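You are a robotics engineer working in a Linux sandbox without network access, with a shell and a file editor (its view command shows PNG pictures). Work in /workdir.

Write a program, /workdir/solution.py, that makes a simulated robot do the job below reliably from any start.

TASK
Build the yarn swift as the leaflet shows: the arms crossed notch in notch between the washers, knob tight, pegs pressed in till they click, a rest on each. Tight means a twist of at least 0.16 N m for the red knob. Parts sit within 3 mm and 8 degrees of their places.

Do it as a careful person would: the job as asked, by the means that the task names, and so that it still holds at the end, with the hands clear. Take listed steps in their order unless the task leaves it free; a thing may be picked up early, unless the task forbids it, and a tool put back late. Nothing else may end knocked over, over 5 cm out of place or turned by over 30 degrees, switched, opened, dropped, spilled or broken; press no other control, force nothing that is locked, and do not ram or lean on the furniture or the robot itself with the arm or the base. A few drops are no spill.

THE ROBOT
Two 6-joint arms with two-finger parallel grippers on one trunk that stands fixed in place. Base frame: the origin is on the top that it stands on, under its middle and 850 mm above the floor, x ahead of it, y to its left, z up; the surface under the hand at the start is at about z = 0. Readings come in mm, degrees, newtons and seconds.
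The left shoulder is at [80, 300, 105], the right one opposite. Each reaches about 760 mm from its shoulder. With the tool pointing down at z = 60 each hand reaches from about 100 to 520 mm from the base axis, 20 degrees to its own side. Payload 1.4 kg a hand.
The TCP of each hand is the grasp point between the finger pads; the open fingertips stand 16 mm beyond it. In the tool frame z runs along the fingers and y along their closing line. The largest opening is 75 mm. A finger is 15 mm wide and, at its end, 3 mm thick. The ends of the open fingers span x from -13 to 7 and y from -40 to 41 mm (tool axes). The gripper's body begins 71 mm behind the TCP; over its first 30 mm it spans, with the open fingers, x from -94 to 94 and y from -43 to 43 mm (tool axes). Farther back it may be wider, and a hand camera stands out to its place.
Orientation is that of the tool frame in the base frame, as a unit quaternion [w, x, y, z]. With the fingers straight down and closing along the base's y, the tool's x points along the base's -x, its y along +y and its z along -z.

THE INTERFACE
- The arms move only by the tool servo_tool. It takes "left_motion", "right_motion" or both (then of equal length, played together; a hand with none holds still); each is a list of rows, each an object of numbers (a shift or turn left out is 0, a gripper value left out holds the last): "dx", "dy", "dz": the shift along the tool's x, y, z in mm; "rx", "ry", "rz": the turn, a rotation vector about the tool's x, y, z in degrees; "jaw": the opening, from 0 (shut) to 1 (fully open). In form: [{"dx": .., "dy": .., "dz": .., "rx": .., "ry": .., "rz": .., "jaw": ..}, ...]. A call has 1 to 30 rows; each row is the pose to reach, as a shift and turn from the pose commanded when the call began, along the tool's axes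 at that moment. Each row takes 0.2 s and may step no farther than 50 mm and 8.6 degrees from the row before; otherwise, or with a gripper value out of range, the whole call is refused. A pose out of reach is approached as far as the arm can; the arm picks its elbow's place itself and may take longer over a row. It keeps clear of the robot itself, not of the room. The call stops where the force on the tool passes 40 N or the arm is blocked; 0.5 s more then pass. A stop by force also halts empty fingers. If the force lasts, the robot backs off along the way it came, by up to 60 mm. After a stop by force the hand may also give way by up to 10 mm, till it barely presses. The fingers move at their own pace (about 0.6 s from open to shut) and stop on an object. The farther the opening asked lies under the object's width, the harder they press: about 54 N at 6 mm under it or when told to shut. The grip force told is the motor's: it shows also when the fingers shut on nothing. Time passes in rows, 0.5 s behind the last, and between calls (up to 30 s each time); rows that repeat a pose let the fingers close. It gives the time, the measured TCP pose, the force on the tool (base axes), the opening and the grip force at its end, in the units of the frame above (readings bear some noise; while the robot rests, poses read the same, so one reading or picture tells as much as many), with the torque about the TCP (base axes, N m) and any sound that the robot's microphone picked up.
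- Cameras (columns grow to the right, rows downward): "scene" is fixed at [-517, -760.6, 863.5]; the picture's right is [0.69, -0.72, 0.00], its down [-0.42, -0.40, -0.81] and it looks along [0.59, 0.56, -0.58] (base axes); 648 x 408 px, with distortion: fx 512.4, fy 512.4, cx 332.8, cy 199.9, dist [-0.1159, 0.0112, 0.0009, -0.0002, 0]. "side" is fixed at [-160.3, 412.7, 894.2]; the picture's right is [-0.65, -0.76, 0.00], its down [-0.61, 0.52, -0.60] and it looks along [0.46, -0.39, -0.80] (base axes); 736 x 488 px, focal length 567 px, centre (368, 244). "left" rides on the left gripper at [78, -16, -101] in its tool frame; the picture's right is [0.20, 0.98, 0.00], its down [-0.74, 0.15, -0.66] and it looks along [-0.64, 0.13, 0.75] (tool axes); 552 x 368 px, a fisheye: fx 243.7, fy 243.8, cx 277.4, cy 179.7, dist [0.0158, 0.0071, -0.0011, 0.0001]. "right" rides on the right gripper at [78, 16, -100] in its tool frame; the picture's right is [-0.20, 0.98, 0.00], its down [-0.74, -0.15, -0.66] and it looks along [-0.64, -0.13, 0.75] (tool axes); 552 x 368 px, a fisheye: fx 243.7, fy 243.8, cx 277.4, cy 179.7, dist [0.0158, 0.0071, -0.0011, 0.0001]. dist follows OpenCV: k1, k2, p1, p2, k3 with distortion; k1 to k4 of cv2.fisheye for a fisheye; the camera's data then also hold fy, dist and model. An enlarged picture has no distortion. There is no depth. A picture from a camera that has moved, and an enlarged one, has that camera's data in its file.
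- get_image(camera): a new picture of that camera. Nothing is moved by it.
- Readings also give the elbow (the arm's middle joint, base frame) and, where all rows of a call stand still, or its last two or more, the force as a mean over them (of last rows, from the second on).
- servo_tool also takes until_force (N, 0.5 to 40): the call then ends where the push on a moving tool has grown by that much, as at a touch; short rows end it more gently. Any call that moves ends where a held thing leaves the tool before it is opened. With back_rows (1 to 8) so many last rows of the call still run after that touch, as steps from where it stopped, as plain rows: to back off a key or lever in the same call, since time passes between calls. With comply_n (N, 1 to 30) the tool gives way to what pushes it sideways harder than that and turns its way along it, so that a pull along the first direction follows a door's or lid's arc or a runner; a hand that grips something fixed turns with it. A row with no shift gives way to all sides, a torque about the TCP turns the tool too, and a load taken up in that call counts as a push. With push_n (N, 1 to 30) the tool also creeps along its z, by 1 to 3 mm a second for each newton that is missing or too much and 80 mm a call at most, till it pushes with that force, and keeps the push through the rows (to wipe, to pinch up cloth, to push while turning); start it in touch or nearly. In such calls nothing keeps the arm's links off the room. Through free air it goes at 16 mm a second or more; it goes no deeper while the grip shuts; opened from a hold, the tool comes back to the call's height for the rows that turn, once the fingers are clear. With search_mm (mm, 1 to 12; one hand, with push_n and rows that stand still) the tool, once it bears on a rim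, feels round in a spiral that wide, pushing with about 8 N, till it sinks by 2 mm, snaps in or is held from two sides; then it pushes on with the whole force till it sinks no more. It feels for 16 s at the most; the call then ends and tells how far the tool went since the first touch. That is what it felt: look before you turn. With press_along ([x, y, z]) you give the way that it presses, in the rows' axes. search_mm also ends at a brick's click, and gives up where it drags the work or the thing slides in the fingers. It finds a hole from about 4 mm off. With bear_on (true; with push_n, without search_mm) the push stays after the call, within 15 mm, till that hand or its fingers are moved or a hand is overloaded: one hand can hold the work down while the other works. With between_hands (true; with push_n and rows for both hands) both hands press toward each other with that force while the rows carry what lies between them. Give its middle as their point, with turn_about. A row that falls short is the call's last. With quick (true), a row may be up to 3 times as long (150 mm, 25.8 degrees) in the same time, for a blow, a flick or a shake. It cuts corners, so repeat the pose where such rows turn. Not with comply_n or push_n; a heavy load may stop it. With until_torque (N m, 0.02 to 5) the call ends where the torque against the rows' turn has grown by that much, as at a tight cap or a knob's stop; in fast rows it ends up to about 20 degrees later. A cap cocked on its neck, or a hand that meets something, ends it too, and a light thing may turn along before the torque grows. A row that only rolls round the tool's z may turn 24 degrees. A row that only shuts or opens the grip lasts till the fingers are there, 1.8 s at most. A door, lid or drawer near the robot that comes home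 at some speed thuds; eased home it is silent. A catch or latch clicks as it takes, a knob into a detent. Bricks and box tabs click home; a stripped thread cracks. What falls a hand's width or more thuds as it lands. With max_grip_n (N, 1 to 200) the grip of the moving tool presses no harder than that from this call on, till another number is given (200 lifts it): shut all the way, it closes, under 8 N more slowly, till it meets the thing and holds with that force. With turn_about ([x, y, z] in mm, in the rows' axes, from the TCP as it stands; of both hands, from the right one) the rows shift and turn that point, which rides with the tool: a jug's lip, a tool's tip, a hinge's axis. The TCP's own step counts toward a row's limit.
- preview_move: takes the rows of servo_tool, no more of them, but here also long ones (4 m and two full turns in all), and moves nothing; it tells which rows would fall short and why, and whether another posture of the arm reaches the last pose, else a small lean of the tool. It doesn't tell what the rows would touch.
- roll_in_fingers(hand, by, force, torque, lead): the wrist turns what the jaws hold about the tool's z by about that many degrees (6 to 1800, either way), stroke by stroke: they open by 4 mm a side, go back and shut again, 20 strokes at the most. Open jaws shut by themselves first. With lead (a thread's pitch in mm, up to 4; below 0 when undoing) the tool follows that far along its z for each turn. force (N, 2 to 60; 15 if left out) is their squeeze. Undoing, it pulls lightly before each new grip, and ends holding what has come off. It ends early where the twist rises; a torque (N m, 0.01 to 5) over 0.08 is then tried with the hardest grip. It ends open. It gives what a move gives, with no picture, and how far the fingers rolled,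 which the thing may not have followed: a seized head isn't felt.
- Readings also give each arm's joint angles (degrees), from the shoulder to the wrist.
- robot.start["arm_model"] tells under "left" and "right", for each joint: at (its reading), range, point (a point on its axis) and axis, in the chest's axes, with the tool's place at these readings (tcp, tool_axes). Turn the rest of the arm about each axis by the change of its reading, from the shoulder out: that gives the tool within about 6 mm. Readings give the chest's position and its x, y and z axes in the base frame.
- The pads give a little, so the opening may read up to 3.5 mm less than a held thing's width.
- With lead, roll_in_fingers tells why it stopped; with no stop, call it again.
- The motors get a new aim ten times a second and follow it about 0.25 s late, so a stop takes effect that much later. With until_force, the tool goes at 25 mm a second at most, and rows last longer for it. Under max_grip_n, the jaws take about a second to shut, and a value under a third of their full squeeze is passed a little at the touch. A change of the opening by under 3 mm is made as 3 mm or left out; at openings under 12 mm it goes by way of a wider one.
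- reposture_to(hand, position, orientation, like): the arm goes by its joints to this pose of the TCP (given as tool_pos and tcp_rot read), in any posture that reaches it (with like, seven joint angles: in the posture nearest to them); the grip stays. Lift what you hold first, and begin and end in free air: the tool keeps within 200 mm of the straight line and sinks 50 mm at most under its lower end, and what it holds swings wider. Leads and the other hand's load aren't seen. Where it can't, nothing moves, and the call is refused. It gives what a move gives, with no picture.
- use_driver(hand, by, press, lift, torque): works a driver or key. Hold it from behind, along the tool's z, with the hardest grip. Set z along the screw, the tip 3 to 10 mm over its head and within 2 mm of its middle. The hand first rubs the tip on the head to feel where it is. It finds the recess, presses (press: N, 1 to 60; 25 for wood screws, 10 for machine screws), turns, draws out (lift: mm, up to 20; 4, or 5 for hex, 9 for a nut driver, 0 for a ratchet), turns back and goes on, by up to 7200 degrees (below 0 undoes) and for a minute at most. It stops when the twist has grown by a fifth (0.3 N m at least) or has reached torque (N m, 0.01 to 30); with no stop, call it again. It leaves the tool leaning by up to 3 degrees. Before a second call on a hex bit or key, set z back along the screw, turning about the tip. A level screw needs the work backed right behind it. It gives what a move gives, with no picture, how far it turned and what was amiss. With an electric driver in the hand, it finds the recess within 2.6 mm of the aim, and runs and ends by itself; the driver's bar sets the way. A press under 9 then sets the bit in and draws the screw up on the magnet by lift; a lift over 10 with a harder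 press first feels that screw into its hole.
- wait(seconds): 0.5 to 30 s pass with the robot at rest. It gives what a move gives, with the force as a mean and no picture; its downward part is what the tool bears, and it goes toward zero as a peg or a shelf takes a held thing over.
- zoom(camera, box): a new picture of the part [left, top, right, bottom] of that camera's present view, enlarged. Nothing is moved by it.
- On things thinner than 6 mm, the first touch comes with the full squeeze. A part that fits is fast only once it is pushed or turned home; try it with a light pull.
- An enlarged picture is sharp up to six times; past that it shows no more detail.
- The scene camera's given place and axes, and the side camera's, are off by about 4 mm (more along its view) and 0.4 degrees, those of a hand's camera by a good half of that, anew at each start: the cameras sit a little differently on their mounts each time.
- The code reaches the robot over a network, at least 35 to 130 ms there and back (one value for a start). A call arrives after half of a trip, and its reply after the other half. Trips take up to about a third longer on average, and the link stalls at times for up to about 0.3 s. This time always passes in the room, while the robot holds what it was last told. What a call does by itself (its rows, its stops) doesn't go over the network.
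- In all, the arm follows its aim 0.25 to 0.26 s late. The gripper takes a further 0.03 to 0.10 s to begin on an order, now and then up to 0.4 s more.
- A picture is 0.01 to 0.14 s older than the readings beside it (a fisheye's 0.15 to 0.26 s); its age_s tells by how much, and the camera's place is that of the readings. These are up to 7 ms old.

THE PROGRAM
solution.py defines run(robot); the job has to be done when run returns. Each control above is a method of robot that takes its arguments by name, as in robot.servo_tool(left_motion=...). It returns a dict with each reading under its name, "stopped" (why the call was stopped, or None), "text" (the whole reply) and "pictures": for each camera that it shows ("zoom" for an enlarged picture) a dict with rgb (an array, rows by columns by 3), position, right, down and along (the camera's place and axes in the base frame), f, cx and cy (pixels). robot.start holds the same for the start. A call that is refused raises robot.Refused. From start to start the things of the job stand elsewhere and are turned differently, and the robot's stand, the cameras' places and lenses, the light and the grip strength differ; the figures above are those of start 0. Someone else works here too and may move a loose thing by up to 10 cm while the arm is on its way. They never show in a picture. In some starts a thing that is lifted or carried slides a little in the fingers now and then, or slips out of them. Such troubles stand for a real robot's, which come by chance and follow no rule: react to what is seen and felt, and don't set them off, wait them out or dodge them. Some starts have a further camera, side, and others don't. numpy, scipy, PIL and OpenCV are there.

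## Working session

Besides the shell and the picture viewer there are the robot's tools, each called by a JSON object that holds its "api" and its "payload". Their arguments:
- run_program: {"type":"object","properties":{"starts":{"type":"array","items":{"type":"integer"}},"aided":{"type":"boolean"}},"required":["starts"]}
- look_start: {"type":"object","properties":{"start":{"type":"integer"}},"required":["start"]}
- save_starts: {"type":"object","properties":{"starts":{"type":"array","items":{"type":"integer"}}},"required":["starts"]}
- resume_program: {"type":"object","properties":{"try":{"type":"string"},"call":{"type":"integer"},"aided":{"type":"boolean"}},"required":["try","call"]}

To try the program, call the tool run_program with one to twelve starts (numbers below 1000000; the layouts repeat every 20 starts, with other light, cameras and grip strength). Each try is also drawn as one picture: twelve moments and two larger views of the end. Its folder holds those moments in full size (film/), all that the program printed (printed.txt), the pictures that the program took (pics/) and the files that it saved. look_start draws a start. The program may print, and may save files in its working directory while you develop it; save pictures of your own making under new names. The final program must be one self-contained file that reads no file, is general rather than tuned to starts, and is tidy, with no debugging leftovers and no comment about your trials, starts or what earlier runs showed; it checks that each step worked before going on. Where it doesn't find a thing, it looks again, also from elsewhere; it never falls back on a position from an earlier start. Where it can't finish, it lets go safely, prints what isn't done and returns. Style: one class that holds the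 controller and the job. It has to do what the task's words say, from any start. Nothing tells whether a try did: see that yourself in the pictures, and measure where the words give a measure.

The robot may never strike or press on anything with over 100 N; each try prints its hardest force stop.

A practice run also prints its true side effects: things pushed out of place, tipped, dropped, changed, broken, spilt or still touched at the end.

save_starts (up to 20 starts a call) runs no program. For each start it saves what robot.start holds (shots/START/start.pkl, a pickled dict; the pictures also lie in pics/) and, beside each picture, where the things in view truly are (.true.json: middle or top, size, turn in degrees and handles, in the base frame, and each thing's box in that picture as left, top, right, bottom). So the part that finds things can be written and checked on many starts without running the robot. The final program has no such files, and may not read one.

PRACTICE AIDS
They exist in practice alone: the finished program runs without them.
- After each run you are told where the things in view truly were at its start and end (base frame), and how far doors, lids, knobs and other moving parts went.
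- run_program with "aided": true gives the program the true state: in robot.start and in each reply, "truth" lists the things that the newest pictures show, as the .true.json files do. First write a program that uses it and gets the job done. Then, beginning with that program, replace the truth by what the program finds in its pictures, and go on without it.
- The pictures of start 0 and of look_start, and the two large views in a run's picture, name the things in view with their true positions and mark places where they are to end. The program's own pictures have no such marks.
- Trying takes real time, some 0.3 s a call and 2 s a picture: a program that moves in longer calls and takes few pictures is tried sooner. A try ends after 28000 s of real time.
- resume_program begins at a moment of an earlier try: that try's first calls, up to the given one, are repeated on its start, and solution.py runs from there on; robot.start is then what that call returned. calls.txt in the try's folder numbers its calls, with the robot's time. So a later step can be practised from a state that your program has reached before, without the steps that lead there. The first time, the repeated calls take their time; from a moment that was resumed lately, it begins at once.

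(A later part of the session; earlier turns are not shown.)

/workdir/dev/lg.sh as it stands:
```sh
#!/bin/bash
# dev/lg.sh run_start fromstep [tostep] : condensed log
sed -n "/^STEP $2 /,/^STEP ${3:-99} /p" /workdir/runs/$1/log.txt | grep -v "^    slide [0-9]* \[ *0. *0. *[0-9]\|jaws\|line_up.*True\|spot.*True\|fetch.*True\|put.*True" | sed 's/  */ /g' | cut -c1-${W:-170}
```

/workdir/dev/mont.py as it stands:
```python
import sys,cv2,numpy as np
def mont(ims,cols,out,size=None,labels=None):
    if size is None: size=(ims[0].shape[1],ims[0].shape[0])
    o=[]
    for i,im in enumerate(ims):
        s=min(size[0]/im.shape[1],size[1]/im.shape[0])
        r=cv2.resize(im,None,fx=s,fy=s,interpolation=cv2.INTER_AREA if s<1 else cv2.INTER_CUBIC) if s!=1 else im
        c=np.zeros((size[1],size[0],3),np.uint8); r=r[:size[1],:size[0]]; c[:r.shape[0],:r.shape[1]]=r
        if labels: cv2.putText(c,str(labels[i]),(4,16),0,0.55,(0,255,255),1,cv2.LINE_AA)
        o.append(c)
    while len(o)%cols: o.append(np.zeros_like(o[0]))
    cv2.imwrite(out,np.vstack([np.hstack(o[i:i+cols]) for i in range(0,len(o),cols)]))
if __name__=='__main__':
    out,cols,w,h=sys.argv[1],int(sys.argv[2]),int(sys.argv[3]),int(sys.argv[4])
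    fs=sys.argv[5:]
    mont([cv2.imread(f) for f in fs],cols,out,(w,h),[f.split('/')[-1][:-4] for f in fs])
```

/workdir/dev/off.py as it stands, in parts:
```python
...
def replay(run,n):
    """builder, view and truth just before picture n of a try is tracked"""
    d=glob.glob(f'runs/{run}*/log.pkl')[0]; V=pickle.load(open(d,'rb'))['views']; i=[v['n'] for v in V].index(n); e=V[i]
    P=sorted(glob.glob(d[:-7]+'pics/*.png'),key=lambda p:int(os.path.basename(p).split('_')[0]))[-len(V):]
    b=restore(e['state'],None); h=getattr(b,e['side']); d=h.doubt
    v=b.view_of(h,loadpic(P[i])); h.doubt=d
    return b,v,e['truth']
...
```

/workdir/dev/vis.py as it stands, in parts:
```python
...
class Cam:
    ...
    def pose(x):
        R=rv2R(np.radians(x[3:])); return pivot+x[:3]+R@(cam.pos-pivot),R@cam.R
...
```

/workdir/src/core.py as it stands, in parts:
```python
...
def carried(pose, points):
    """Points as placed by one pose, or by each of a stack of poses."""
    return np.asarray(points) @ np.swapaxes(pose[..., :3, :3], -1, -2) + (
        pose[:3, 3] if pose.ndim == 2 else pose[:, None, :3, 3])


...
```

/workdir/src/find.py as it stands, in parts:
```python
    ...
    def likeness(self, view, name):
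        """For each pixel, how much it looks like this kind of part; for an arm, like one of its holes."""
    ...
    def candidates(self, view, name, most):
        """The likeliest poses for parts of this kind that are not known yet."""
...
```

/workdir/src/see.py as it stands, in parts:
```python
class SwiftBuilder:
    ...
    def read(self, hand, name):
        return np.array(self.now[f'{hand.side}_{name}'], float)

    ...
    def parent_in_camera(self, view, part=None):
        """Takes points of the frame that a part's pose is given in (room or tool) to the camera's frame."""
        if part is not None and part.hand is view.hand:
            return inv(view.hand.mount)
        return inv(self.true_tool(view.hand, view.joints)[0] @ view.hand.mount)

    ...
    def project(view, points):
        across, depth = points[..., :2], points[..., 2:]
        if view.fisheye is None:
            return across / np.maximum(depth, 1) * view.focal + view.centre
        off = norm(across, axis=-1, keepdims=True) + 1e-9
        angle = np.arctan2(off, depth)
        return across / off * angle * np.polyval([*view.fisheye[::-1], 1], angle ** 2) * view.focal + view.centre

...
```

```bash
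cd /workdir && sed -n 1,16p runs/027_start8/log.txt | cut -c1-220; cat dev/show.py dev/off.py; python3 dev/show.py 027_start8 3 59
```

```text
    slide 1 [-15.   0.  15.] short -1.7 lat [-1.8 -0.4] F [ 5.5 -0.2  2.4] T [-0.01 -0.03  0.  ] w 75.0 0.1
   travel 2 left [230. 300. 168.] yaw -0 lean 0 True err [-3.2  1.6  0.2]
  calibrate left 0.99 [ 0.9  0.1 -5. ]
    track 3 F 7  dar99/212[-0.8,0.7,0.1] dar63/130 dar21/370 pal98/377 pal40/274 pal20/349
   discover missing []
   travel 4 left [230. 300. 168.] yaw -0 lean 0 True err [ 0.3  1.8 -0.4]
    track 5 F 7  dar96/450[-0.1,-2.3,0.1] pal90/334 kno86/185 bas62/540[-3.1,-2.1,0.4]
   discover missing [('washer', 2)]
    track 5 F 7  dar96/450[-0.1,-2.4,0.1] pal90/333 kno86/185 bas62/541[-3.4,-2.2,0.4]
   discover missing [('washer', 2)]
   travel 6 left [330. 280. 165.] yaw -0 lean 20 True err [-1.6  0.8 -2.2]
    track 7 F 7  dar97/502[4.1,-1.7,0.0] pal97/447 was44/141 was27/111 was41/145
   discover missing [('washer', 2)]
    track 7 F 7  dar97/502[3.9,-1.9,0.0] pal96/447 was45/153 was26/111 was45/162
   discover missing [('washer', 2)]
   travel 8 left [275.  20. 170.] yaw -52 lean 20 True err [-3.5 -0.5 -1.3]
exec(open('/workdir/dev/off.py').read())
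ns=[int(x) for x in sys.argv[2:]]
shown(sys.argv[1],ns,cols=min(3,len(ns)) if len(ns)!=4 else 2)
# offline harness
import sys,pickle,os,json
os.chdir('/workdir'); sys.path.insert(0,'dev')
from mont import mont
exec(open('src/core.py').read()); exec(''.join(open(f'src/{n}.py').read()+'\n' for n in ('see','find','move','job') if os.path.exists(f'src/{n}.py')))
SHAPES={k:v.shape for k,v in KINDS.items()}
np.set_printoptions(precision=2,suppress=True,linewidth=170)
NAMES={'swift base':'base','nylon washer':'washer','dark swift arm':'dark arm','pale swift arm':'pale arm','red knob':'knob','swift peg':'peg','yarn rest':'rest'}
def builder(st):
    return SwiftBuilder(Bag(start=pickle.load(open(f'shots/{st}/start.pkl','rb'))))
def true_parts(T,play=(.4,.4,.3,.2,.2,.4)):
    return [Bag(name=NAMES[o['name']],shape=SHAPES[NAMES[o['name']]],pose=frame([*o['centre'][:2],o['foot_top_z'][0]],(0,0,o['yaw'])),hand=None,play=play) for o in T if o['name'] in NAMES]
def overlay(b,view,parts,sc=2,others=()):
    im=cv2.resize(np.clip(view.image[...,::-1],0,255).astype(np.uint8),None,fx=sc,fy=sc,interpolation=cv2.INTER_CUBIC)
    for p in parts:
        e=b.outline(view,p,[*parts,*others])
        if not len(e): continue
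        u,n=b.traced(view,b.parent_in_camera(view,p)@p.pose,e); m,c=b.nearest_edges(view,u,n,2)
        for (x,y),mm,cc in zip((u+.5)*sc-.5,m,c): cv2.circle(im,(int(round(x)),int(round(y))),1 if sc>1.5 else 0,(0,255,0) if abs(mm)<1 and cc>.2 else (0,0,255),-1)
    return im
def loadpic(path):
    p=json.load(open(path[:-4]+'.json')); p['rgb']=cv2.imread(path)[...,::-1].copy()
    return p
def refine(items,name,prof,fixed={},rounds=6,bore=0,spans=(2,1.5,1,.7,.5,.5),sig=.7):
    """items: (builder,view,part,bias,mount) ; regress profile corners"""
    prof=np.array(prof,float); p0=prof.copy()
    for it in range(rounds):
        sh=turned_shape([tuple(x) for x in prof],bore); A=[[] for _ in prof]
        for b,v,p,bias,mount in items:
            h=v.hand; h.bias=bias; h.mount=mount; h.doubt=np.eye(9)*1e-6; p.shape=sh; b.fit(v,[p],spans=spans if it==0 else spans[-3:])
            e=b.outline(v,p); pl=b.parent_in_camera(v,p)@p.pose; u,n=b.traced(v,pl,e); r=np.hypot(e[:,0],e[:,1])
            dr=((b.project(v,carried(pl,e[:,:3]+.1*np.c_[e[:,:2]/r[:,None],0*r]))-u)*n).sum(1)*10; dz=((b.project(v,carried(pl,e[:,:3]+[0,0,.1]))-u)*n).sum(1)*10
            s=np.median(np.hypot(dr,dz)); m,c=b.nearest_edges(v,u,n,max(1.5,s*(1.2 if it<3 else .7)))
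            for i,(ri,zi) in enumerate(prof):
                k=(np.abs(r-ri)<1e-6)&(np.abs(e[:,2]-zi)<1e-6); A[i].append(np.c_[dr[k]/s,dz[k]/s,m[k]/s,c[k]*min(s,3)**2,c[k]>.2])
        out=[]
        for i in range(len(prof)):
            a=np.vstack(A[i]); x=np.zeros(2)
            if len(a)<5: out.append('-'); continue
            for _ in range(8):
                w=a[:,3]/(1+((a[:,2]-a[:,:2]@x)/.25)**2); x=np.linalg.solve(a[:,:2].T*w@a[:,:2]+np.eye(2)*5/sig**2,a[:,:2].T*w@a[:,2]-(prof[i]-p0[i])*5/sig**2)
            prof[i]+=x; out.append('%d/%.2f/%.2f'%(len(a),a[:,4].mean(),np.median(np.abs(a[:,2]-a[:,:2]@x)[a[:,4]>0]) if a[:,4].any() else -1))
        for (i,j),val in fixed.items(): prof[i,j]=val
        prof[:,1]=np.maximum.accumulate(prof[:,1])
    print(name,[tuple(float(y) for y in np.round(x,2)) for x in prof],out,'match',np.mean([it[2].match for it in items]).round(2))
    return prof
_l=open('dev/log.py').read(); exec(_l[_l.index('def state('):_l.index('def wrap(')]); import copy,glob
def replay(run,n):
    """builder, view and truth just before picture n of a try is tracked"""
    d=glob.glob(f'runs/{run}*/log.pkl')[0]; V=pickle.load(open(d,'rb'))['views']; i=[v['n'] for v in V].index(n); e=V[i]
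    P=sorted(glob.glob(d[:-7]+'pics/*.png'),key=lambda p:int(os.path.basename(p).split('_')[0]))[-len(V):]
    b=restore(e['state'],None); h=getattr(b,e['side']); d=h.doubt
    v=b.view_of(h,loadpic(P[i])); h.doubt=d
    return b,v,e['truth']
def shown(run,ns,out='/tmp/v/m.png',cols=3,reach=None):
    ims=[]
    for n in ns:
        b,v,T=replay(run,n); b.track(v,reach or (4 if v.fisheye is None else 10),b.nearby(v,260)); im=overlay(b,v,[p for p in b.in_sight(v) if p.seen],1,b.in_sight(v))
        c=np.zeros((552,552,3),np.uint8); c[:im.shape[0]]=im; cv2.putText(c,str(n),(5,20),0,.7,(255,255,0),2); ims.append(c)
    while len(ims)%cols: ims.append(ims[0]*0)
    cv2.imwrite(out,np.vstack([np.hstack(ims[i:i+cols]) for i in range(0,len(ims),cols)]))
```

```bash
cd /workdir && sed -n 16,45p runs/027_start8/log.txt | cut -c1-200; python3 dev/show.py 027_start8 5 7 59 61 69 71
```

```text
   travel 8 left [275.  20. 170.] yaw -52 lean 20 True err [-3.5 -0.5 -1.3]
    track 9 F 7  dar98/78[3.5,-3.8,-0.0] pal75/165 bas80/854[-1.5,-2.7,0.6]
   discover missing [('washer', 2)]
    track 9 F 7  dar100/78[3.6,-3.1,-0.0] pal75/165 bas80/855[-1.6,-2.1,0.5] was46/162
   discover missing [('washer', 2)]
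   travel 10 left [330. 130. 190.] yaw -30 lean 25 True err [ 1.5  1.8 -0.7]
    track 11 F 7  dar100/68[1.9,0.8,0.0] pal99/363 bas68/634[-0.1,1.9,0.3] was35/162 was38/163 was27/163 was28/162
   discover missing [('washer', 2)]
    track 11 F 7  dar100/68[1.9,0.7,0.0] pal99/362 bas69/632[0.0,1.8,0.4] was38/144 was29/143 was39/149 was32/150
   discover missing [('washer', 2)]
   travel 12 left [200.  10. 190.] yaw -65 lean 20 True err [-1.8  1.3 -0.8]
    track 13 F 7  dar96/101[4.2,-3.6,-0.0] pal71/126 bas74/851[-2.3,-2.7,0.6]
   discover missing [('washer', 2)]
    track 13 F 7  dar96/101[4.1,-3.3,0.0] pal71/126 bas74/851[-2.5,-2.5,0.6]
   discover missing [('washer', 2)]
   travel 14 left [260. 390. 160.] yaw 20 lean 5 True err [-1.3 -2.6 -1.9]
    track 15 F 7  dar98/488[-2.4,-0.9,0.1] pal97/418 was94/107 was87/158
   discover missing []
    track 15 F 7  dar97/488[-2.1,-1.0,0.1] pal97/418 was93/107 was87/157
   discover missing []
   travel 16 left [230. 300. 168.] yaw -0 lean 0 True err [-1.6  0.8  0.1]
    slide 17 [-15.   0.  15.] short -3.2 lat [-2.3  0.4] F [5.1 1.2 2. ] T [ 0.05 -0.02  0.02] w 75.0 0.2
   travel 18 right [ 230. -300.  168.] yaw -0 lean 0 True err [-2.3 -0.5  0. ]
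  calibrate right 0.94 [-0.4 -1.1 -1. ]
   travel 20 right [ 230. -300.  168.] yaw -0 lean 0 True err [-2.6 -0.5 -0.2]
    track 21 F 7  bas26/847[-2.5,-2.5,0.6] res83/252 res90/251 res95/250 res94/250 res35/266 peg83/118 peg78/82 peg58/153 peg71/154 peg32/234 peg27/234
   discover missing []
    track 21 F 7  bas26/846[-2.5,-2.5,0.6] res83/251 res92/250 res95/250 res95/250 peg92/114 peg91/117 peg64/234 peg64/226
   discover missing []
STEP 0 washer call 21 t 30.1
```

View /tmp/v/m.png

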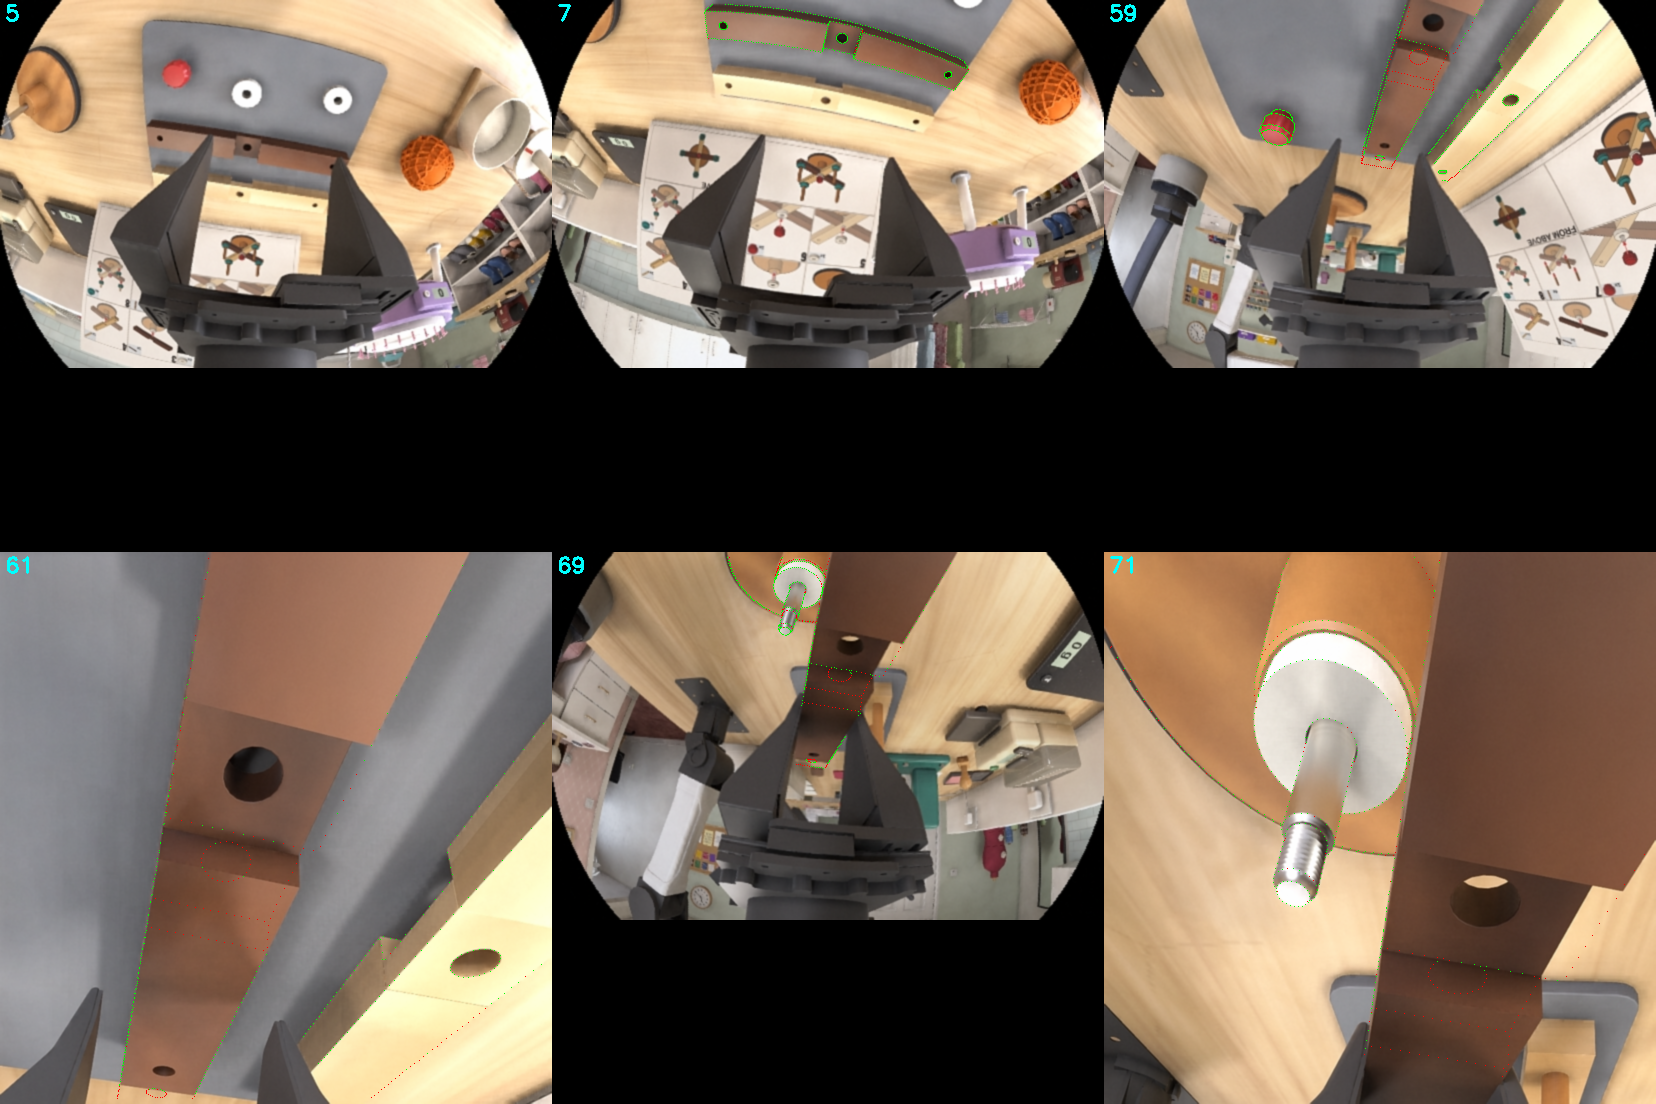

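```bash
cd /workdir && cat > /tmp/t1.py <<'E'
exec(open('/workdir/dev/off.py').read())
b,v,T=replay('027_start8',5)
for (x,y) in [(240,85),(337,91),(247,115),(178,74)]:
    c=v.image[y,x]; r,g,bl=np.log(c+8); print(c,r-g,bl-g,(r+g+bl)/3)
print(b.likeness(v,'washer')[85,240])
print([(o['name'],o['centre']) for o in T if 'washer' in o['name']])
print([p.pose[:3,3] for p in b.candidates(v,'washer',4)])
print([(p.name,p.pose[:3,3]) for p in b.parts])
room=b.parent_in_camera(v)
for o in T:
    if 'washer' in o['name']:
        P=carried(room,np.array(o['centre'])[None]+0.); print(b.project(v,P))
E
python3 /tmp/t1.py; ls runs/027_start8/pics | head -8
```

```text
[255.   255.   254.95] 9.536743e-07 -0.00018119812 5.5720916
[255.   255.   254.99] 8.106232e-06 -2.0980835e-05 5.572141
[148.28 148.45 151.61] -0.0010700226 0.02004385 5.059033
[228.01  88.97  84.83] 0.88951683 -0.04353285 4.856348
0.89326215
[('nylon washer', [235.0, 375.0, 13.0]), ('nylon washer', [250.0, 274.0, 13.0])]
[array([501., 324.,   8.]), array([495., 288.,   8.]), array([498.,  60.,   8.]), array([501., 231.,   8.])]
[('dark arm', array([319.17, 285.68,   8.06])), ('pale arm', array([394.06, 284.63,   7.96]))]
[[337.61  98.37]]
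[[247.46  92.93]]
000_left.json
000_left.png
000_right.json
000_right.png
000_scene.json
000_scene.png
000_side.json
000_side.png
```

```bash
cd /workdir && W=150 dev/lg.sh 027_start3 2 3 | head -64
```

```text
STEP 2 pale arm call 73 t 124.2
 plan pale arm 4.1 left [396.7 287.9 7.7] 25
 travel 74 left [396.6 259.1 73.7] yaw -90 lean 25 True err [0.5 1.4 4.4]
 track 75 F 10 pal97/275[-0.6,5.5,-0.1]
 settle 77 off 1.1 trim [-0.1 -0. -0.3 -0.1 -0.2 0.2]
 track 78 Z 4 pal90/300[-1.2,4.7,-0.1]
 slide 79 [ 0. 0. -22.8] short 0.9 lat [1.3 0.3] F [ 0.9 -1. 2.4] T [0.05 0.08 0.05] w 48.3 0.0
 travel 83 left [321.3 4.3 127.6] yaw -15 lean 25 True err [ 0.6 0.9 -0.3]
 track 84 F 10 ^dar96/398y74.8(74) *pal94/202[2.4,1.1,1.0]y-14.8(-15) ^was92/28 bas75/222[5.2,1.0,0.5]
 settle 86 off 0.4 trim [-0.2 -0.8 -0.2 -0.2 -0. -0. ]
 track 87 Z 4 ^dar96/164y74.6(74) *pal89/127[4.1,3.2,2.3]y-15.0(-16) bas60/268[7.1,2.4,0.5]
 settle 89 off 0.6 trim [-0.2 -0.8 -0.2 -0.2 -0. -0. ]
 slide 90 [-0. -0. -6.] short -1.1 lat [-0.6 0.7] F [ 2.8 -5.8 1.3] T [ 0.04 -0.03 0.07] w 29.4 54.8
 slide 91 [-0. -0. -6.] short -1.2 lat [-0.5 0.8] F [ 2.9 -6.6 1. ] T [0.07 0.02 0.07] w 29.4 55.7
 slide 92 [-0. -0. -2.8] short -1.0 lat [-0.6 0.9] F [ 2.7 -6.2 1.2] T [0.06 0.01 0.05] w 29.4 55.3
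 lower 92 True 
 track 93 F 4 ^dar96/394y75.0(74) *pal97/202[4.3,2.9,1.3]y-15.6(-16) bas70/145[5.4,3.1,0.8]
 swing 94 0.5404378241744657 True [-0.8 0.8 -1.5] yaw -15 F [ 2.6 -4.5 -0.1] T [-0.01 -0.01 -0.05] w 29.4 55.4
 track 95 F 4 ^dar94/389y74.8(74) *pal95/202[4.2,2.9,1.4]y-15.1(-16) bas75/141[5.5,2.9,0.6]
 slide 96 [-0.5 0.3 -8. ] short 4.5 lat [-1.1 1.5] F [ 2.7 -5.1 3.5] T [ 0.12 0.12 -0.04] w 29.4 56.0
 lower 96 False 
 wiggle 97 None 
 slide 98 [-0.4 0.2 -8. ] short 12.6 lat [-1.5 -0.2] F [ 4.1 -3.4 7.5] T [ 0.22 0.28 -0.08] w 29.4 55.2
 lower 98 False 
 track 100 F 4 ^dar95/389y75.3(75) *pal98/203[3.1,0.2,1.8]y-15.0(-15) bas79/88[4.0,0.7,0.4]
 slide 101 [-0.6 -0.3 -8. ] short 7.6 lat [-1.4 0.3] F [ 1.7 -2.8 2.1] T [ 0.08 0.06 -0.05] w 29.4 55.4
 slide 102 [-0.6 -0.3 -8. ] short 11.9 lat [-1.5 0.7] F [ 2. -1.2 4.6] T [ 0.12 0.16 -0.07] w 29.4 55.7
 slide 103 [-0.4 -0.3 -8. ] short 17.8 lat [-1.2 0.7] F [ 1.1 -1.5 9.2] T [ 0.26 0.4 -0.07] w 29.4 55.7
 lower 103 False 
 wiggle 104 None 
 slide 105 [-0.3 -0.2 -8. ] short 25.3 lat [-1.5 0.6] F [ 1.1 -1.8 12.7] T [ 0.47 0.45 -0.07] w 29.4 55.3
 lower 105 False 
 track 107 F 4 ^dar38/376y75.4(77) *pal94/206[2.3,0.5,1.2]y-15.3(-16) bas74/62[2.0,2.6,0.5]
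 swing 108 0.6938841465504229 True [-0.3 0.6 12.8] yaw -13 F [-2.5 3.4 -2.7] T [-0.12 -0.02 -0.09] w 29.4 55.7
 track 109 F 4 ^dar39/381y75.6(77) *pal94/206[2.8,1.2,0.8]y-14.7(-15) bas78/64[4.2,0.6,0.5]
 slide 110 [-0.1 -0. -8. ] short 11.6 lat [-0.3 0.2] F [ 0.6 -0.9 2. ] T [ 0.05 0.05 -0.06] w 29.4 55.9
 slide 111 [-0.1 -0. -8. ] short 11.5 lat [ 0.1 -0.3] F [ 0.8 -0.3 1.2] T [ 0.05 0.08 -0.04] w 29.4 55.6
 slide 112 [-0.1 -0. -8. ] short 16.4 lat [-0.8 0.2] F [ 1.2 -2.3 10.1] T [ 0.27 0.37 -0.06] w 29.4 56.0
 slide 113 [-0.1 -0. -8. ] short 18.5 lat [-1. 0.2] F [ 0.5 -1.4 10.9] T [ 0.29 0.32 -0.03] w 29.4 55.6
 lower 113 False 
 wiggle 114 None 
 slide 115 [-0.1 -0. -7. ] short 21.3 lat [-1.3 -0.1] F [ 0.6 -2.4 10.5] T [ 0.19 0.19 -0.02] w 29.4 55.7
 lower 115 False 
 track 117 F 4 ^dar97/376y75.6(75) *pal85/217[2.9,0.2,1.5]y-14.5(-15) bas87/49[1.9,1.6,0.6]
 slide 118 [-0.6 0.4 -8. ] short 2.5 lat [-0.3 -0.1] F [ 3.1 -5.2 2.2] T [ 0.07 0.03 -0.04] w 29.4 55.9
 slide 119 [-0.6 0.4 -8. ] short 1.3 lat [ 0.1 -0.8] F [ 3.5 -4.4 1.3] T [ 0.05 0.02 -0.01] w 29.4 55.9
 slide 120 [-0.7 0.5 -8. ] short 7.9 lat [ 0.6 -1.2] F [ 3. -4.2 5. ] T [ 0.13 0.12 -0.06] w 29.4 55.6
 lower 120 False 
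 wiggle 121 None 
 slide 122 [-0.1 0.1 -7.8] short 15.3 lat [ 0.8 -1.4] F [ 1.3 -3. 7.9] T [ 0.13 0.1 -0.02] w 29.4 56.0
 lower 122 False 
 track 124 F 4 ^dar94/375y76.4(76) *pal91/217[3.1,1.0,0.4]y-14.3(-15) bas88/51[2.0,2.2,0.5]
 swing 125 0.6644728085395216 True [-0.3 0.6 6.4] yaw -13 F [-1.5 3. -3.4] T [-0.07 -0.05 -0.06] w 29.4 56.0
 track 126 F 4 ^dar96/373y76.8(76) *pal90/217[3.1,0.7,0.7]y-13.9(-14) bas94/58[2.5,1.1,0.5]
 swing 127 0.6181173934473518 True [-0.4 -0.1 6.6] yaw -13 F [-1.4 2.8 -3.3] T [-0.05 -0.03 -0.04] w 29.4 55.8
 track 128 F 4 ^dar97/375y76.8(76) *pal91/217[2.1,0.9,0.9]y-13.5(-14) bas98/56[2.7,0.7,0.5]
 slide 129 [ 0.2 -0.2 -8. ] short 6.1 lat [0.1 0.3] F [ 2.4 -2. 1.7] T [ 0.03 0.04 -0.08] w 29.4 55.9
 slide 130 [ 0.2 -0.2 -8. ] short 8.8 lat [-0.2 0.5] F [-0.7 0.7 2.9] T [ 0.09 0.1 -0.07] w 29.4 55.2
 slide 131 [ 0.1 -0.2 -8. ] short 15.6 lat [1.4 0.7] F [ 1. -2. 10.5] T [ 0.23 0.15 -0.05] w 29.4 56.0
 lower 131 False 
 wiggle 132 None 
 slide 133 [ 0.1 -0.1 -8. ] short 23.3 lat [1.4 0.5] F [ 0.3 0.8 10.3] T [0.19 0.07 0.01] w 29.4 56.0
 lower 133 False 
 track 135 F 4 ^dar40/369y76.8(74) *pal92/217[2.8,-0.2,0.4]y-13.3(-14) bas44/52[2.7,0.7,0.5]
```

```bash
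cd /workdir && W=130 dev/lg.sh 027_start3 2 3 | grep -v "slide\|lower\|wiggle" | sed -n '24,70p'; python3 dev/show.py 027_start3 87 95 100
```

```text
 track 128 F 4 ^dar97/375y76.8(76) *pal91/217[2.1,0.9,0.9]y-13.5(-14) bas98/56[2.7,0.7,0.5]
 track 135 F 4 ^dar40/369y76.8(74) *pal92/217[2.8,-0.2,0.4]y-13.3(-14) bas44/52[2.7,0.7,0.5]
 insert 142 False 
 travel 143 left [317.9 3. 127.5] yaw -12 lean 33 True err [-1.7 4.5 -2.5]
 track 144 F 10 ^dar96/380y73.2(72) *pal90/217[4.7,2.0,0.5]y-13.4(-14) bas82/207[5.3,1.4,0.4]
 settle 145 off 1.9 trim [-0.2 -0.8 -0.2 -0.2 -0. -0. ]
 track 146 Z 4 ^dar96/147y73.1(72) *pal89/132[4.1,1.8,0.8]y-16.5(-17) ^was100/22 bas94/219[4.6,1.2,0.5]
 settle 149 off 0.4 trim [-0.1 -0. -0.4 -0.3 -0.1 -0. ]
 track 153 F 4 ^dar91/377y72.7(72) *pal90/217[3.3,1.1,-0.1]y-17.3(-18) bas70/86[3.9,1.1,0.5]
 track 160 F 4 ^dar91/331y73.1(73) *pal89/224[2.6,0.5,0.6]y-17.6(-18) bas58/56[2.7,0.9,0.6]
 swing 161 0.6818168293069482 True [-1.4 -1.5 3.6] yaw -15 F [-1.3 3.2 -3.2] T [-0.07 -0.1 -0.03] w 29.4 55.7
 track 162 F 4 ^dar93/342y73.0(73) *pal87/224[2.6,0.9,0.2]y-17.0(-18) bas55/56[2.8,0.7,0.5]
 track 169 F 4 ^dar94/353y72.2(72) *pal86/223[3.2,0.8,0.6]y-16.8(-17) bas43/60[2.1,0.1,0.5]
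 swing 170 -1.0893061942091835 True [-0.5 -0.7 3. ] yaw -16 F [-0.5 1.1 -1.1] T [0.08 0. 0.09] w 29.4 55.7
 track 171 F 4 ^dar93/367y72.1(72) *pal91/223[3.4,1.0,0.4]y-18.2(-18) bas73/63[3.3,0.3,0.5]
 track 177 F 4 ^dar91/360y72.2(72) *pal91/223[2.6,-0.3,0.4]y-18.2(-18) bas65/66[1.5,0.7,0.5]
 track 183 F 4 ^dar94/343y70.4(70) *pal84/224[1.2,-0.6,0.5]y-17.7(-18) bas65/61[1.2,0.5,0.5]
 swing 184 -1.8833712356880155 True [ 0.7 -1.2 -0.1] yaw -18 F [ 0.2 -1.9 0.1] T [ 0.08 -0.02 0.1 ] w 29.4 55.6
 track 185 F 4 ^dar92/331y70.3(70) *pal83/224[2.5,0.6,0.8]y-19.8(-20) bas75/66[2.6,0.5,0.5]
 track 191 F 4 ^dar92/365y71.1(71) *pal83/224[1.3,0.2,0.3]y-19.5(-20) bas79/59[1.5,0.9,0.4]
 swing 192 0.5541273030189421 True [-0.3 -0.6 3.6] yaw -18 F [-0.8 3.3 -3.7] T [-0.03 -0.05 -0.08] w 29.4 55.4
 track 193 F 4 ^dar94/364y71.1(71) *pal84/224[1.9,0.4,0.5]y-19.2(-20) bas77/57[1.7,0.6,0.5]
 insert 200 False 
 travel 201 left [319.2 -0.1 126.5] yaw -18 lean 40 True err [-1.4 2.4 -6.6]
 track 202 F 10 ^dar91/364y69.1(68) *pal80/225[3.4,1.2,-0.6]y-18.9(-20) bas80/206[4.7,1.2,0.4]
 settle 203 off 1.1 trim [-0.1 -0. -0.4 -0.3 -0.1 -0. ]
 track 204 Z 4 ^dar96/145y68.9(68) *pal77/144[5.1,1.6,-0.6]y-20.9(-22) bas92/230[3.9,1.1,0.5]
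 settle 207 off 0.5 trim [-0.3 0.2 -0.6 -0.3 -0.1 0. ]
 track 211 F 4 ^dar95/374y68.8(68) *pal80/221[3.5,1.6,-0.3]y-21.5(-22) bas76/94[3.8,0.9,0.5]
 insert 216 True 
 track 219 F 10 ^dar91/403y67.6(67) ^pal92/249y-22.7(-23) bas80/191[2.1,2.3,0.6]
 confirm 219 True 
STEP 3 washer call 219 t 387.1
```

View /tmp/v/m.png

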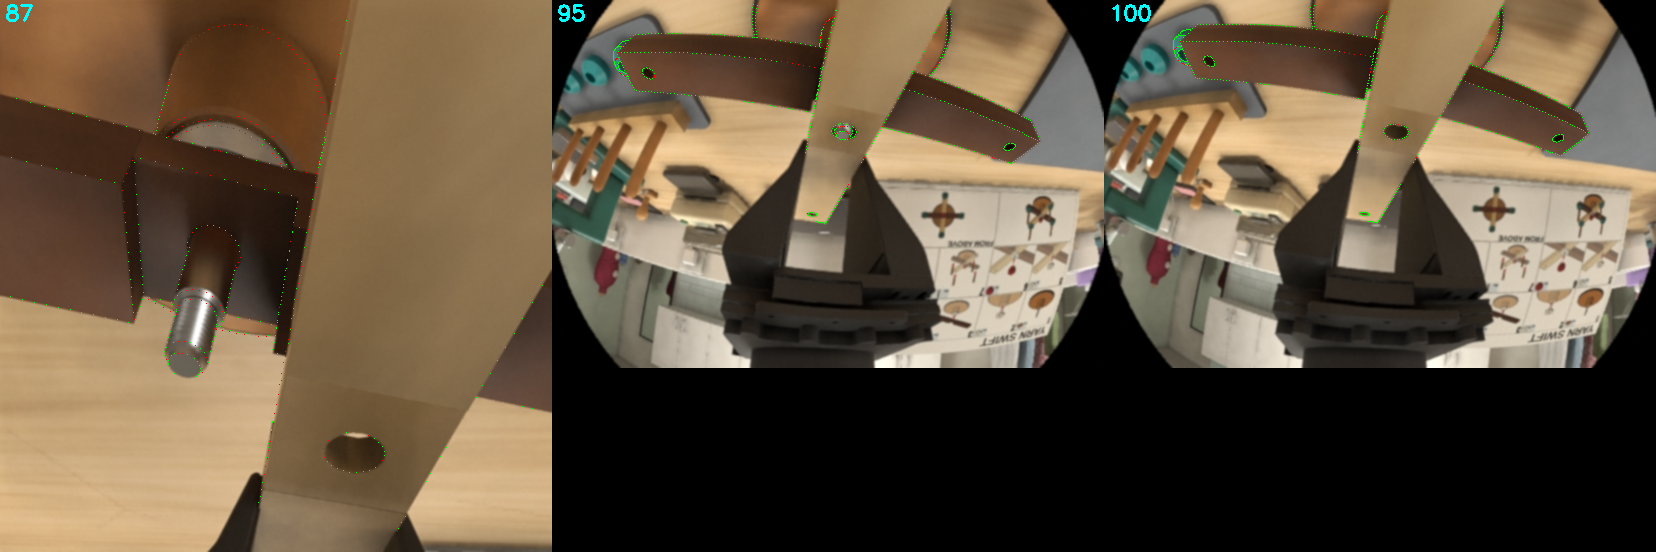

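```bash
cd /workdir && for s in 17 7 1; do W=125 dev/lg.sh 027_start$s 4 5 | sed -n '7,40p' | grep "slide\|insert\|Z 4"; echo; done; grep -h -B2 -A2 "^ *!.*row" runs/027_start[469]/log.txt | sed 's/  */ /g' | cut -c1-230
```

```text
 slide 141 [ 0. 0. -24.7] short 0.3 lat [-0.2 -0.7] F [-0.6 -1.1 2.6] T [0.04 0.05 0.05] w 45.5 0.1
 track 148 Z 4 ^dar97/85y75.3(75) ^pal100/142y-15.0(-15) ^was86/147 *kno90/150[-3.6,5.5,1.2] bas86/86[-3.1,3.8,0.3]
 track 150 Z 4 ^dar96/82y75.5(75) ^pal99/154y-14.9(-15) ^was89/146 *kno90/150[-4.3,6.2,0.4] bas83/74[-3.3,4.0,0.5]
 slide 151 [-0. -0.1 -6. ] short 0.3 lat [-0.2 0.2] F [ 3.5 -5.6 2.6] T [0.05 0.06 0.06] w 29.0 27.8
 slide 152 [-0. -0.1 -6. ] short 6.1 lat [-0.3 0.5] F [-0.1 -2.8 2.6] T [0.03 0.03 0.08] w 29.0 27.6
 insert 153 False 
 track 157 Z 4 ^dar97/81y75.4(75) ^pal99/148y-14.9(-15) ^was89/146 *kno90/150[-4.1,5.7,1.9] bas88/77[-3.5,4.6,0.5]
 slide 158 [ 0.3 -0.4 -6. ] short 0.5 lat [ 0.4 -0.3] F [ 1.5 -4. 0.7] T [0.05 0.04 0.04] w 29.0 27.1
 slide 159 [ 0.3 -0.4 -6. ] short 6.0 lat [-0.3 0.2] F [ 0.7 -1.2 3.4] T [0. 0.01 0.07] w 29.0 28.0
 insert 160 False 
 track 164 Z 4 ^dar96/83y75.5(75) ^pal100/150y-14.8(-15) ^was91/146 *kno90/150[-4.2,6.9,0.5] bas83/78[-3.4,5.3,0.7]
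 track 167 Z 4 ^dar96/82y75.4(75) ^pal99/154y-14.9(-15) ^was89/146 *kno90/150[-4.8,6.8,1.5] bas87/81[-3.9,5.4,0.3]
 slide 168 [-0.1 0.1 -6. ] short 1.8 lat [0.3 0.3] F [ 1.9 -5.4 1.9] T [0.04 0.04 0.06] w 29.0 27.8
 slide 169 [-0.1 0.1 -6. ] short 3.7 lat [-0.5 1.6] F [ 2. -4.1 1.9] T [0.08 0.03 0.05] w 29.0 27.2
 slide 170 [-0.1 0.1 -6. ] short 5.5 lat [-0.7 0.9] F [ 1.8 -4. 4.8] T [0.16 0.01 0.05] w 29.0 27.4
 insert 170 True 

 track 137 Z 4 kno95/192[-0.7,0.1,-0.5]
 slide 138 [ 0. 0. -26.1] short 1.1 lat [ 1.1 -0.3] F [-2.4 0.2 3. ] T [0.06 0. 0.06] w 46.0 0.1
 track 145 Z 4 ^dar97/87y75.8(75) ^was97/146 *kno90/150[2.1,3.7,0.3] bas92/80[3.4,2.7,0.5] ^pal97/145y-14.3(-15)
 track 147 Z 4 ^dar97/79y75.7(75) ^was97/146 *kno91/151[2.7,3.9,1.2] bas89/84[2.7,3.2,0.4] ^pal97/160y-14.3(-15)
 slide 148 [-0.2 0.1 -6. ] short 0.4 lat [-0.1 0.1] F [ 2.8 -5.7 1.8] T [0.08 0.03 0.05] w 28.7 28.0
 slide 149 [-0.1 0.1 -6. ] short 5.7 lat [-0.4 0.2] F [ 2.3 -4.9 3.7] T [0.14 0. 0.09] w 28.7 28.3
 insert 150 False 
 track 154 Z 4 ^dar98/80y75.7(75) ^was97/147 *kno91/150[2.1,4.9,0.2] bas89/78[2.9,3.8,0.6] ^pal97/148y-14.3(-15)
 track 156 Z 4 ^dar98/81y75.7(75) ^was99/146 *kno88/150[2.9,4.6,0.9] bas91/95[2.8,4.0,0.4] ^pal98/160y-14.3(-15)
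 slide 159 [ 0. 0. -2.7] short 2.4 lat [-0.9 0.9] F [ 2. -3.7 4.8] T [0.2 0.08 0.04] w 28.7 28.9
 slide 160 [ 0. -0. -2.1] short 4.5 lat [-0.8 0.8] F [ 1.3 -2.2 2.9] T [0.25 0.03 0. ] w 28.7 28.6
 slide 161 [ 0. -0. -2.1] short 6.3 lat [-1. 1.] F [-0.2 -2.5 5.3] T [ 0.3 -0.11 0.1 ] w 28.7 28.0
 insert 161 True 

 slide 131 [ 0. 0. -26.] short 1.4 lat [-0.6 -0.6] F [-2.3 -0.5 2.9] T [0.07 0.05 0.03] w 45.9 0.0
 track 140 Z 4 ^pal88/142y-15.1(-15) ^dar97/92y75.0(75) ^was92/146 *kno91/146[4.4,-1.1,0.8] bas86/84[5.0,-1.9,0.6]
 track 142 Z 4 ^pal86/159y-15.1(-15) ^dar96/86y74.9(75) ^was95/146 *kno95/146[3.9,-0.7,0.7] bas87/70[4.8,-2.4,0.5]
 slide 143 [-0.1 -0.2 -6. ] short -1.2 lat [-0.3 0.7] F [ 3.1 -4.9 2. ] T [0.06 0.06 0.06] w 28.4 25.7
 slide 144 [-0.1 -0.2 -6. ] short 0.1 lat [-1.3 1.3] F [ 3.1 -4.3 4. ] T [0.19 0.11 0.01] w 28.4 26.3
 slide 145 [-0. -0. -2.1] short 2.2 lat [-1. 1.3] F [ 2.3 -3.6 3.5] T [0.26 0.02 0.07] w 28.4 25.8
 slide 146 [ 0. -0. -2.1] short 4.0 lat [-0.9 1.4] F [ 2.4 -4. 6.7] T [0.42 0.06 0.03] w 28.1 30.9
 insert 146 True 

 jaws 252 (46,) F [2.5 4.3 1.4] T [0.04 0. 0.01] w 45.7 0.0
 jaws 255 (0, 25) F [ 0.9 -2.8 0.3] T [-0.01 0.02 -0.02] w 28.5 23.8
 ! 257 servo_tool stopped in row 4 (right hand): the torque grew by the amount asked; the commanded pose is now the measured one None []
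 swing 257 -200 False [0. 0. 0.] yaw -30 F [1.3 1.2 0.1] T [-0.05 0. -0.13] w 28.8 24.7
 jaws 258 (46,) F [0.5 0.7 0.3] T [ 0. 0.08 -0.06] w 45.7 0.0
--
 swing 262 -3 True [-1.1 -0.6 0.4] yaw 156 F [-0.3 -5.2 6.2] T [0.08 0.04 0.49] w 27.8 50.8
 swing 263 -3 True [-0.6 -1. 0.4] yaw 155 F [ 1. -2.7 7.1] T [-0.02 0.21 0.8 ] w 27.8 50.9
 ! 265 servo_tool None None ["row 1 (row 1: the arm can't take that pose from this posture; short by 0.0 mm and 4.0 degrees)"]
 jaws 265 (46,) F [0. 0.1 0.6] T [ 0.03 -0.02 0.02] w 45.8 0.0
 slide 266 [ 0. 0. 26.] short 3.1 lat [4.1 7.3] F [-3.1 -4.9 -3.1] T [ 0.03 -0.07 0.06] w 45.8 0.0
--
 track 3 F 7 dar23/422[93.0,39.0,-0.0] dar19/281 dar28/441 pal49/226 pal97/402 pal17/317
 discover missing [('dark arm', 1)]
 ! 4 servo_tool None None ['row 4 (row 4: joint 4 at its end (1 is at the shoulder); short by 3.0 mm and 1.0 degrees)']
 travel 5 left [230. 300. 168.] yaw -0 lean 0 False err [-6.5 -0.7 13.8]
 track 6 F 7 pal87/365[-2.7,-4.3,-0.1] dar97/249 dar33/398 dar24/341 was81/159 was83/159 was27/143 kno90/185 bas68/676[-1.7,-4.5,0.5]
--
 jaws 231 (46,) F [-0.4 0.5 -0.1] T [ 0.02 0. -0.08] w 46.2 0.1
 jaws 234 (0, 25) F [ 2.5 1. -0.8] T [ 0.07 0. -0.06] w 28.2 22.3
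 ! 236 servo_tool stopped in row 4 (right hand): the torque grew by the amount asked; the commanded pose is now the measured one None []
 swing 236 -200 False [0. 0. 0.] yaw -20 F [-0.6 1.5 0.4] T [-0.06 0.09 -0.37] w 28.4 24.1
 jaws 237 (46,) F [-2.1 -0.7 -0.6] T [ 0. 0.05 -0.05] w 46.2 0.1
--
 track 351 Z 4 ^dar95/95[-3.5,1.1,-0.0]y74.5(74) bas79/250[-2.5,1.3,0.5] *peg84/97[-2.3,0.1,-2.5]
 line_up 351 True 
 ! 352 servo_tool stopped in row 9 (right hand): the held thing left the tool; the commanded pose is now the measured one None []
 push 353 7 [-6.7 -6.4 -8.6] [-1.9 1.9 -0.3] z 140.9 F [0.8 0.9 1.7] T [0.03 0.05 0.06] w 0.0 43.9 
 track 354 Z 4 ^pal100/26y-16.0(-16) ^dar94/165y74.2(74) bas80/365[-2.4,1.8,0.4] *peg36/181[-101.9,87.0,35.1]
--
 spot 563 False 
 fetch 563 False 
 ! 564 servo_tool None None ['row 12 (row 12: joint 4 at its end (1 is at the shoulder); short by 9.0 mm and 1.0 degrees)']
 travel 565 right [ 230. -300. 168.] yaw -0 lean 0 False err [ 2.8 9.1 42.4]
 track 566 F 7 ^pal77/305[-1.4,-4.2,0.1]y51.6(52) ^dar99/216y-38.8(-40) ^was64/77 ^kno85/199 bas71/308[-0.3,-3.7,0.6] res78/252 res92/251 res92/251 res95/250 ^peg79/198 peg32/222
--
 track 3 F 7 dar45/224[-8.0,114.0,0.0] dar100/193 dar22/258 pal97/443 pal27/448 pal24/388
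 discover missing []
 ! 4 servo_tool None None ['row 2 (row 2: joint 4 at its end (1 is at the shoulder); short by 3.0 mm and 1.0 degrees)']
 travel 5 left [230. 300. 168.] yaw -0 lean 0 False err [-9.9 1.4 13.6]
 track 6 F 7 dar93/493[-1.7,-0.4,-0.1] pal85/394 was78/160 was80/160 kno87/185 bas40/554[0.0,-16.0,0.5] bas17/577[-60.0,59.0,0.5]
--
 track 10 F 7 dar95/48[3.6,-0.7,0.0] pal89/158 bas72/505[14.4,-16.5,0.7]
 discover missing []
 ! 11 servo_tool None None ['row 10 (row 10: joint 4 at its end (1 is at the shoulder); short by 21.0 mm and 5.0 degrees)']
 travel 12 left [230. 300. 168.] yaw -0 lean 0 False err [ 4.1 -11.9 22.2]
 slide 13 [-15. 0. 15.] short -2.8 lat [-1. 0.] F [5.5 0.6 2.7] T [-0.03 -0.08 0.06] w 75.0 0.0
--
STEP 5 tighten call 166 t 312.4
 screw right (10, 100, 100)
 ! 167 servo_tool None None ['row 16 (row 16: joint 4 at its end (1 is at the shoulder); short by 5.0 mm and 3.0 degrees)']
 travel 168 left [230. 300. 168.] yaw -0 lean 0 False err [-29.4 -1.6 46.2]
 travel 169 right [224.9 41.6 158.8] yaw 64 lean 15 True err [-3.1 0.1 1.6]
--
 jaws 237 (46,) F [3.1 3.5 2.5] T [ 0.05 -0.01 0.03] w 46.2 0.1
 jaws 240 (0, 25) F [-0.4 -1.6 -0.8] T [0.04 0. 0. ] w 29.1 22.3
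 ! 241 servo_tool stopped in row 11 (right hand): the torque grew by the amount asked; the commanded pose is now the measured one None []
 swing 241 -200 False [0. 0. 0.] yaw 21 F [0. 0.7 0.1] T [ 0.05 0.05 -0.23] w 29.1 22.2
 jaws 242 (46,) F [0.8 1.6 0.2] T [-0.02 -0.01 -0.04] w 46.2 0.1
--
STEP 6 peg call 253 t 503.4
 plan peg 3.3 right [ 330.6 -301.9 16.9] 15
 ! 254 servo_tool None None ['row 2 (row 2: joint 4 at its end (1 is at the shoulder); short by 4.0 mm and 3.0 degrees)']
 travel 255 left [230. 300. 168.] yaw -0 lean 0 False err [-31.6 -0.5 52.7]
 travel 256 right [ 329.2 -301.5 161.8] yaw -8 lean 15 True err [13.8 3.8 -1.3]
--
 put_back 517 None 
 plan peg 3.6 right [ 326.5 -293.2 17. ] 15
 ! 518 servo_tool None None ['row 3 (row 3: joint 4 at its end (1 is at the shoulder); short by 7.0 mm and 4.0 degrees)']
 travel 519 left [230. 300. 168.] yaw -0 lean 0 False err [-29.5 -0.8 49.7]
 travel 520 right [ 325.3 -293.2 161.9] yaw -8 lean 15 True err [ 4.8 1.5 -3.4]
--
 slide 943 [ 0. 0. -38.] short 4.9 lat [-0.3 0.3] F [-0.8 -0.5 3.2] T [-0.08 -0.06 0.02] w 53.5 0.1
 jaws 944 (35,) F [-0.5 -0.9 1.3] T [-0.04 -0.07 -0.04] w 34.7 0.0
 ! 945 servo_tool None None ["row 6 (row 6: the arm would meet the robot's body; short by 10.0 mm and 5.0 degrees)"]
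 swing 945 75 False [0. 0. 0.] yaw 5 F [0.9 5.1 1.2] T [-0.11 -0.06 -0.03] w 34.7 0.0
 jaws 946 (54,) F [-0.2 4.1 0.3] T [-0.06 -0.06 -0.05] w 53.5 0.0
```

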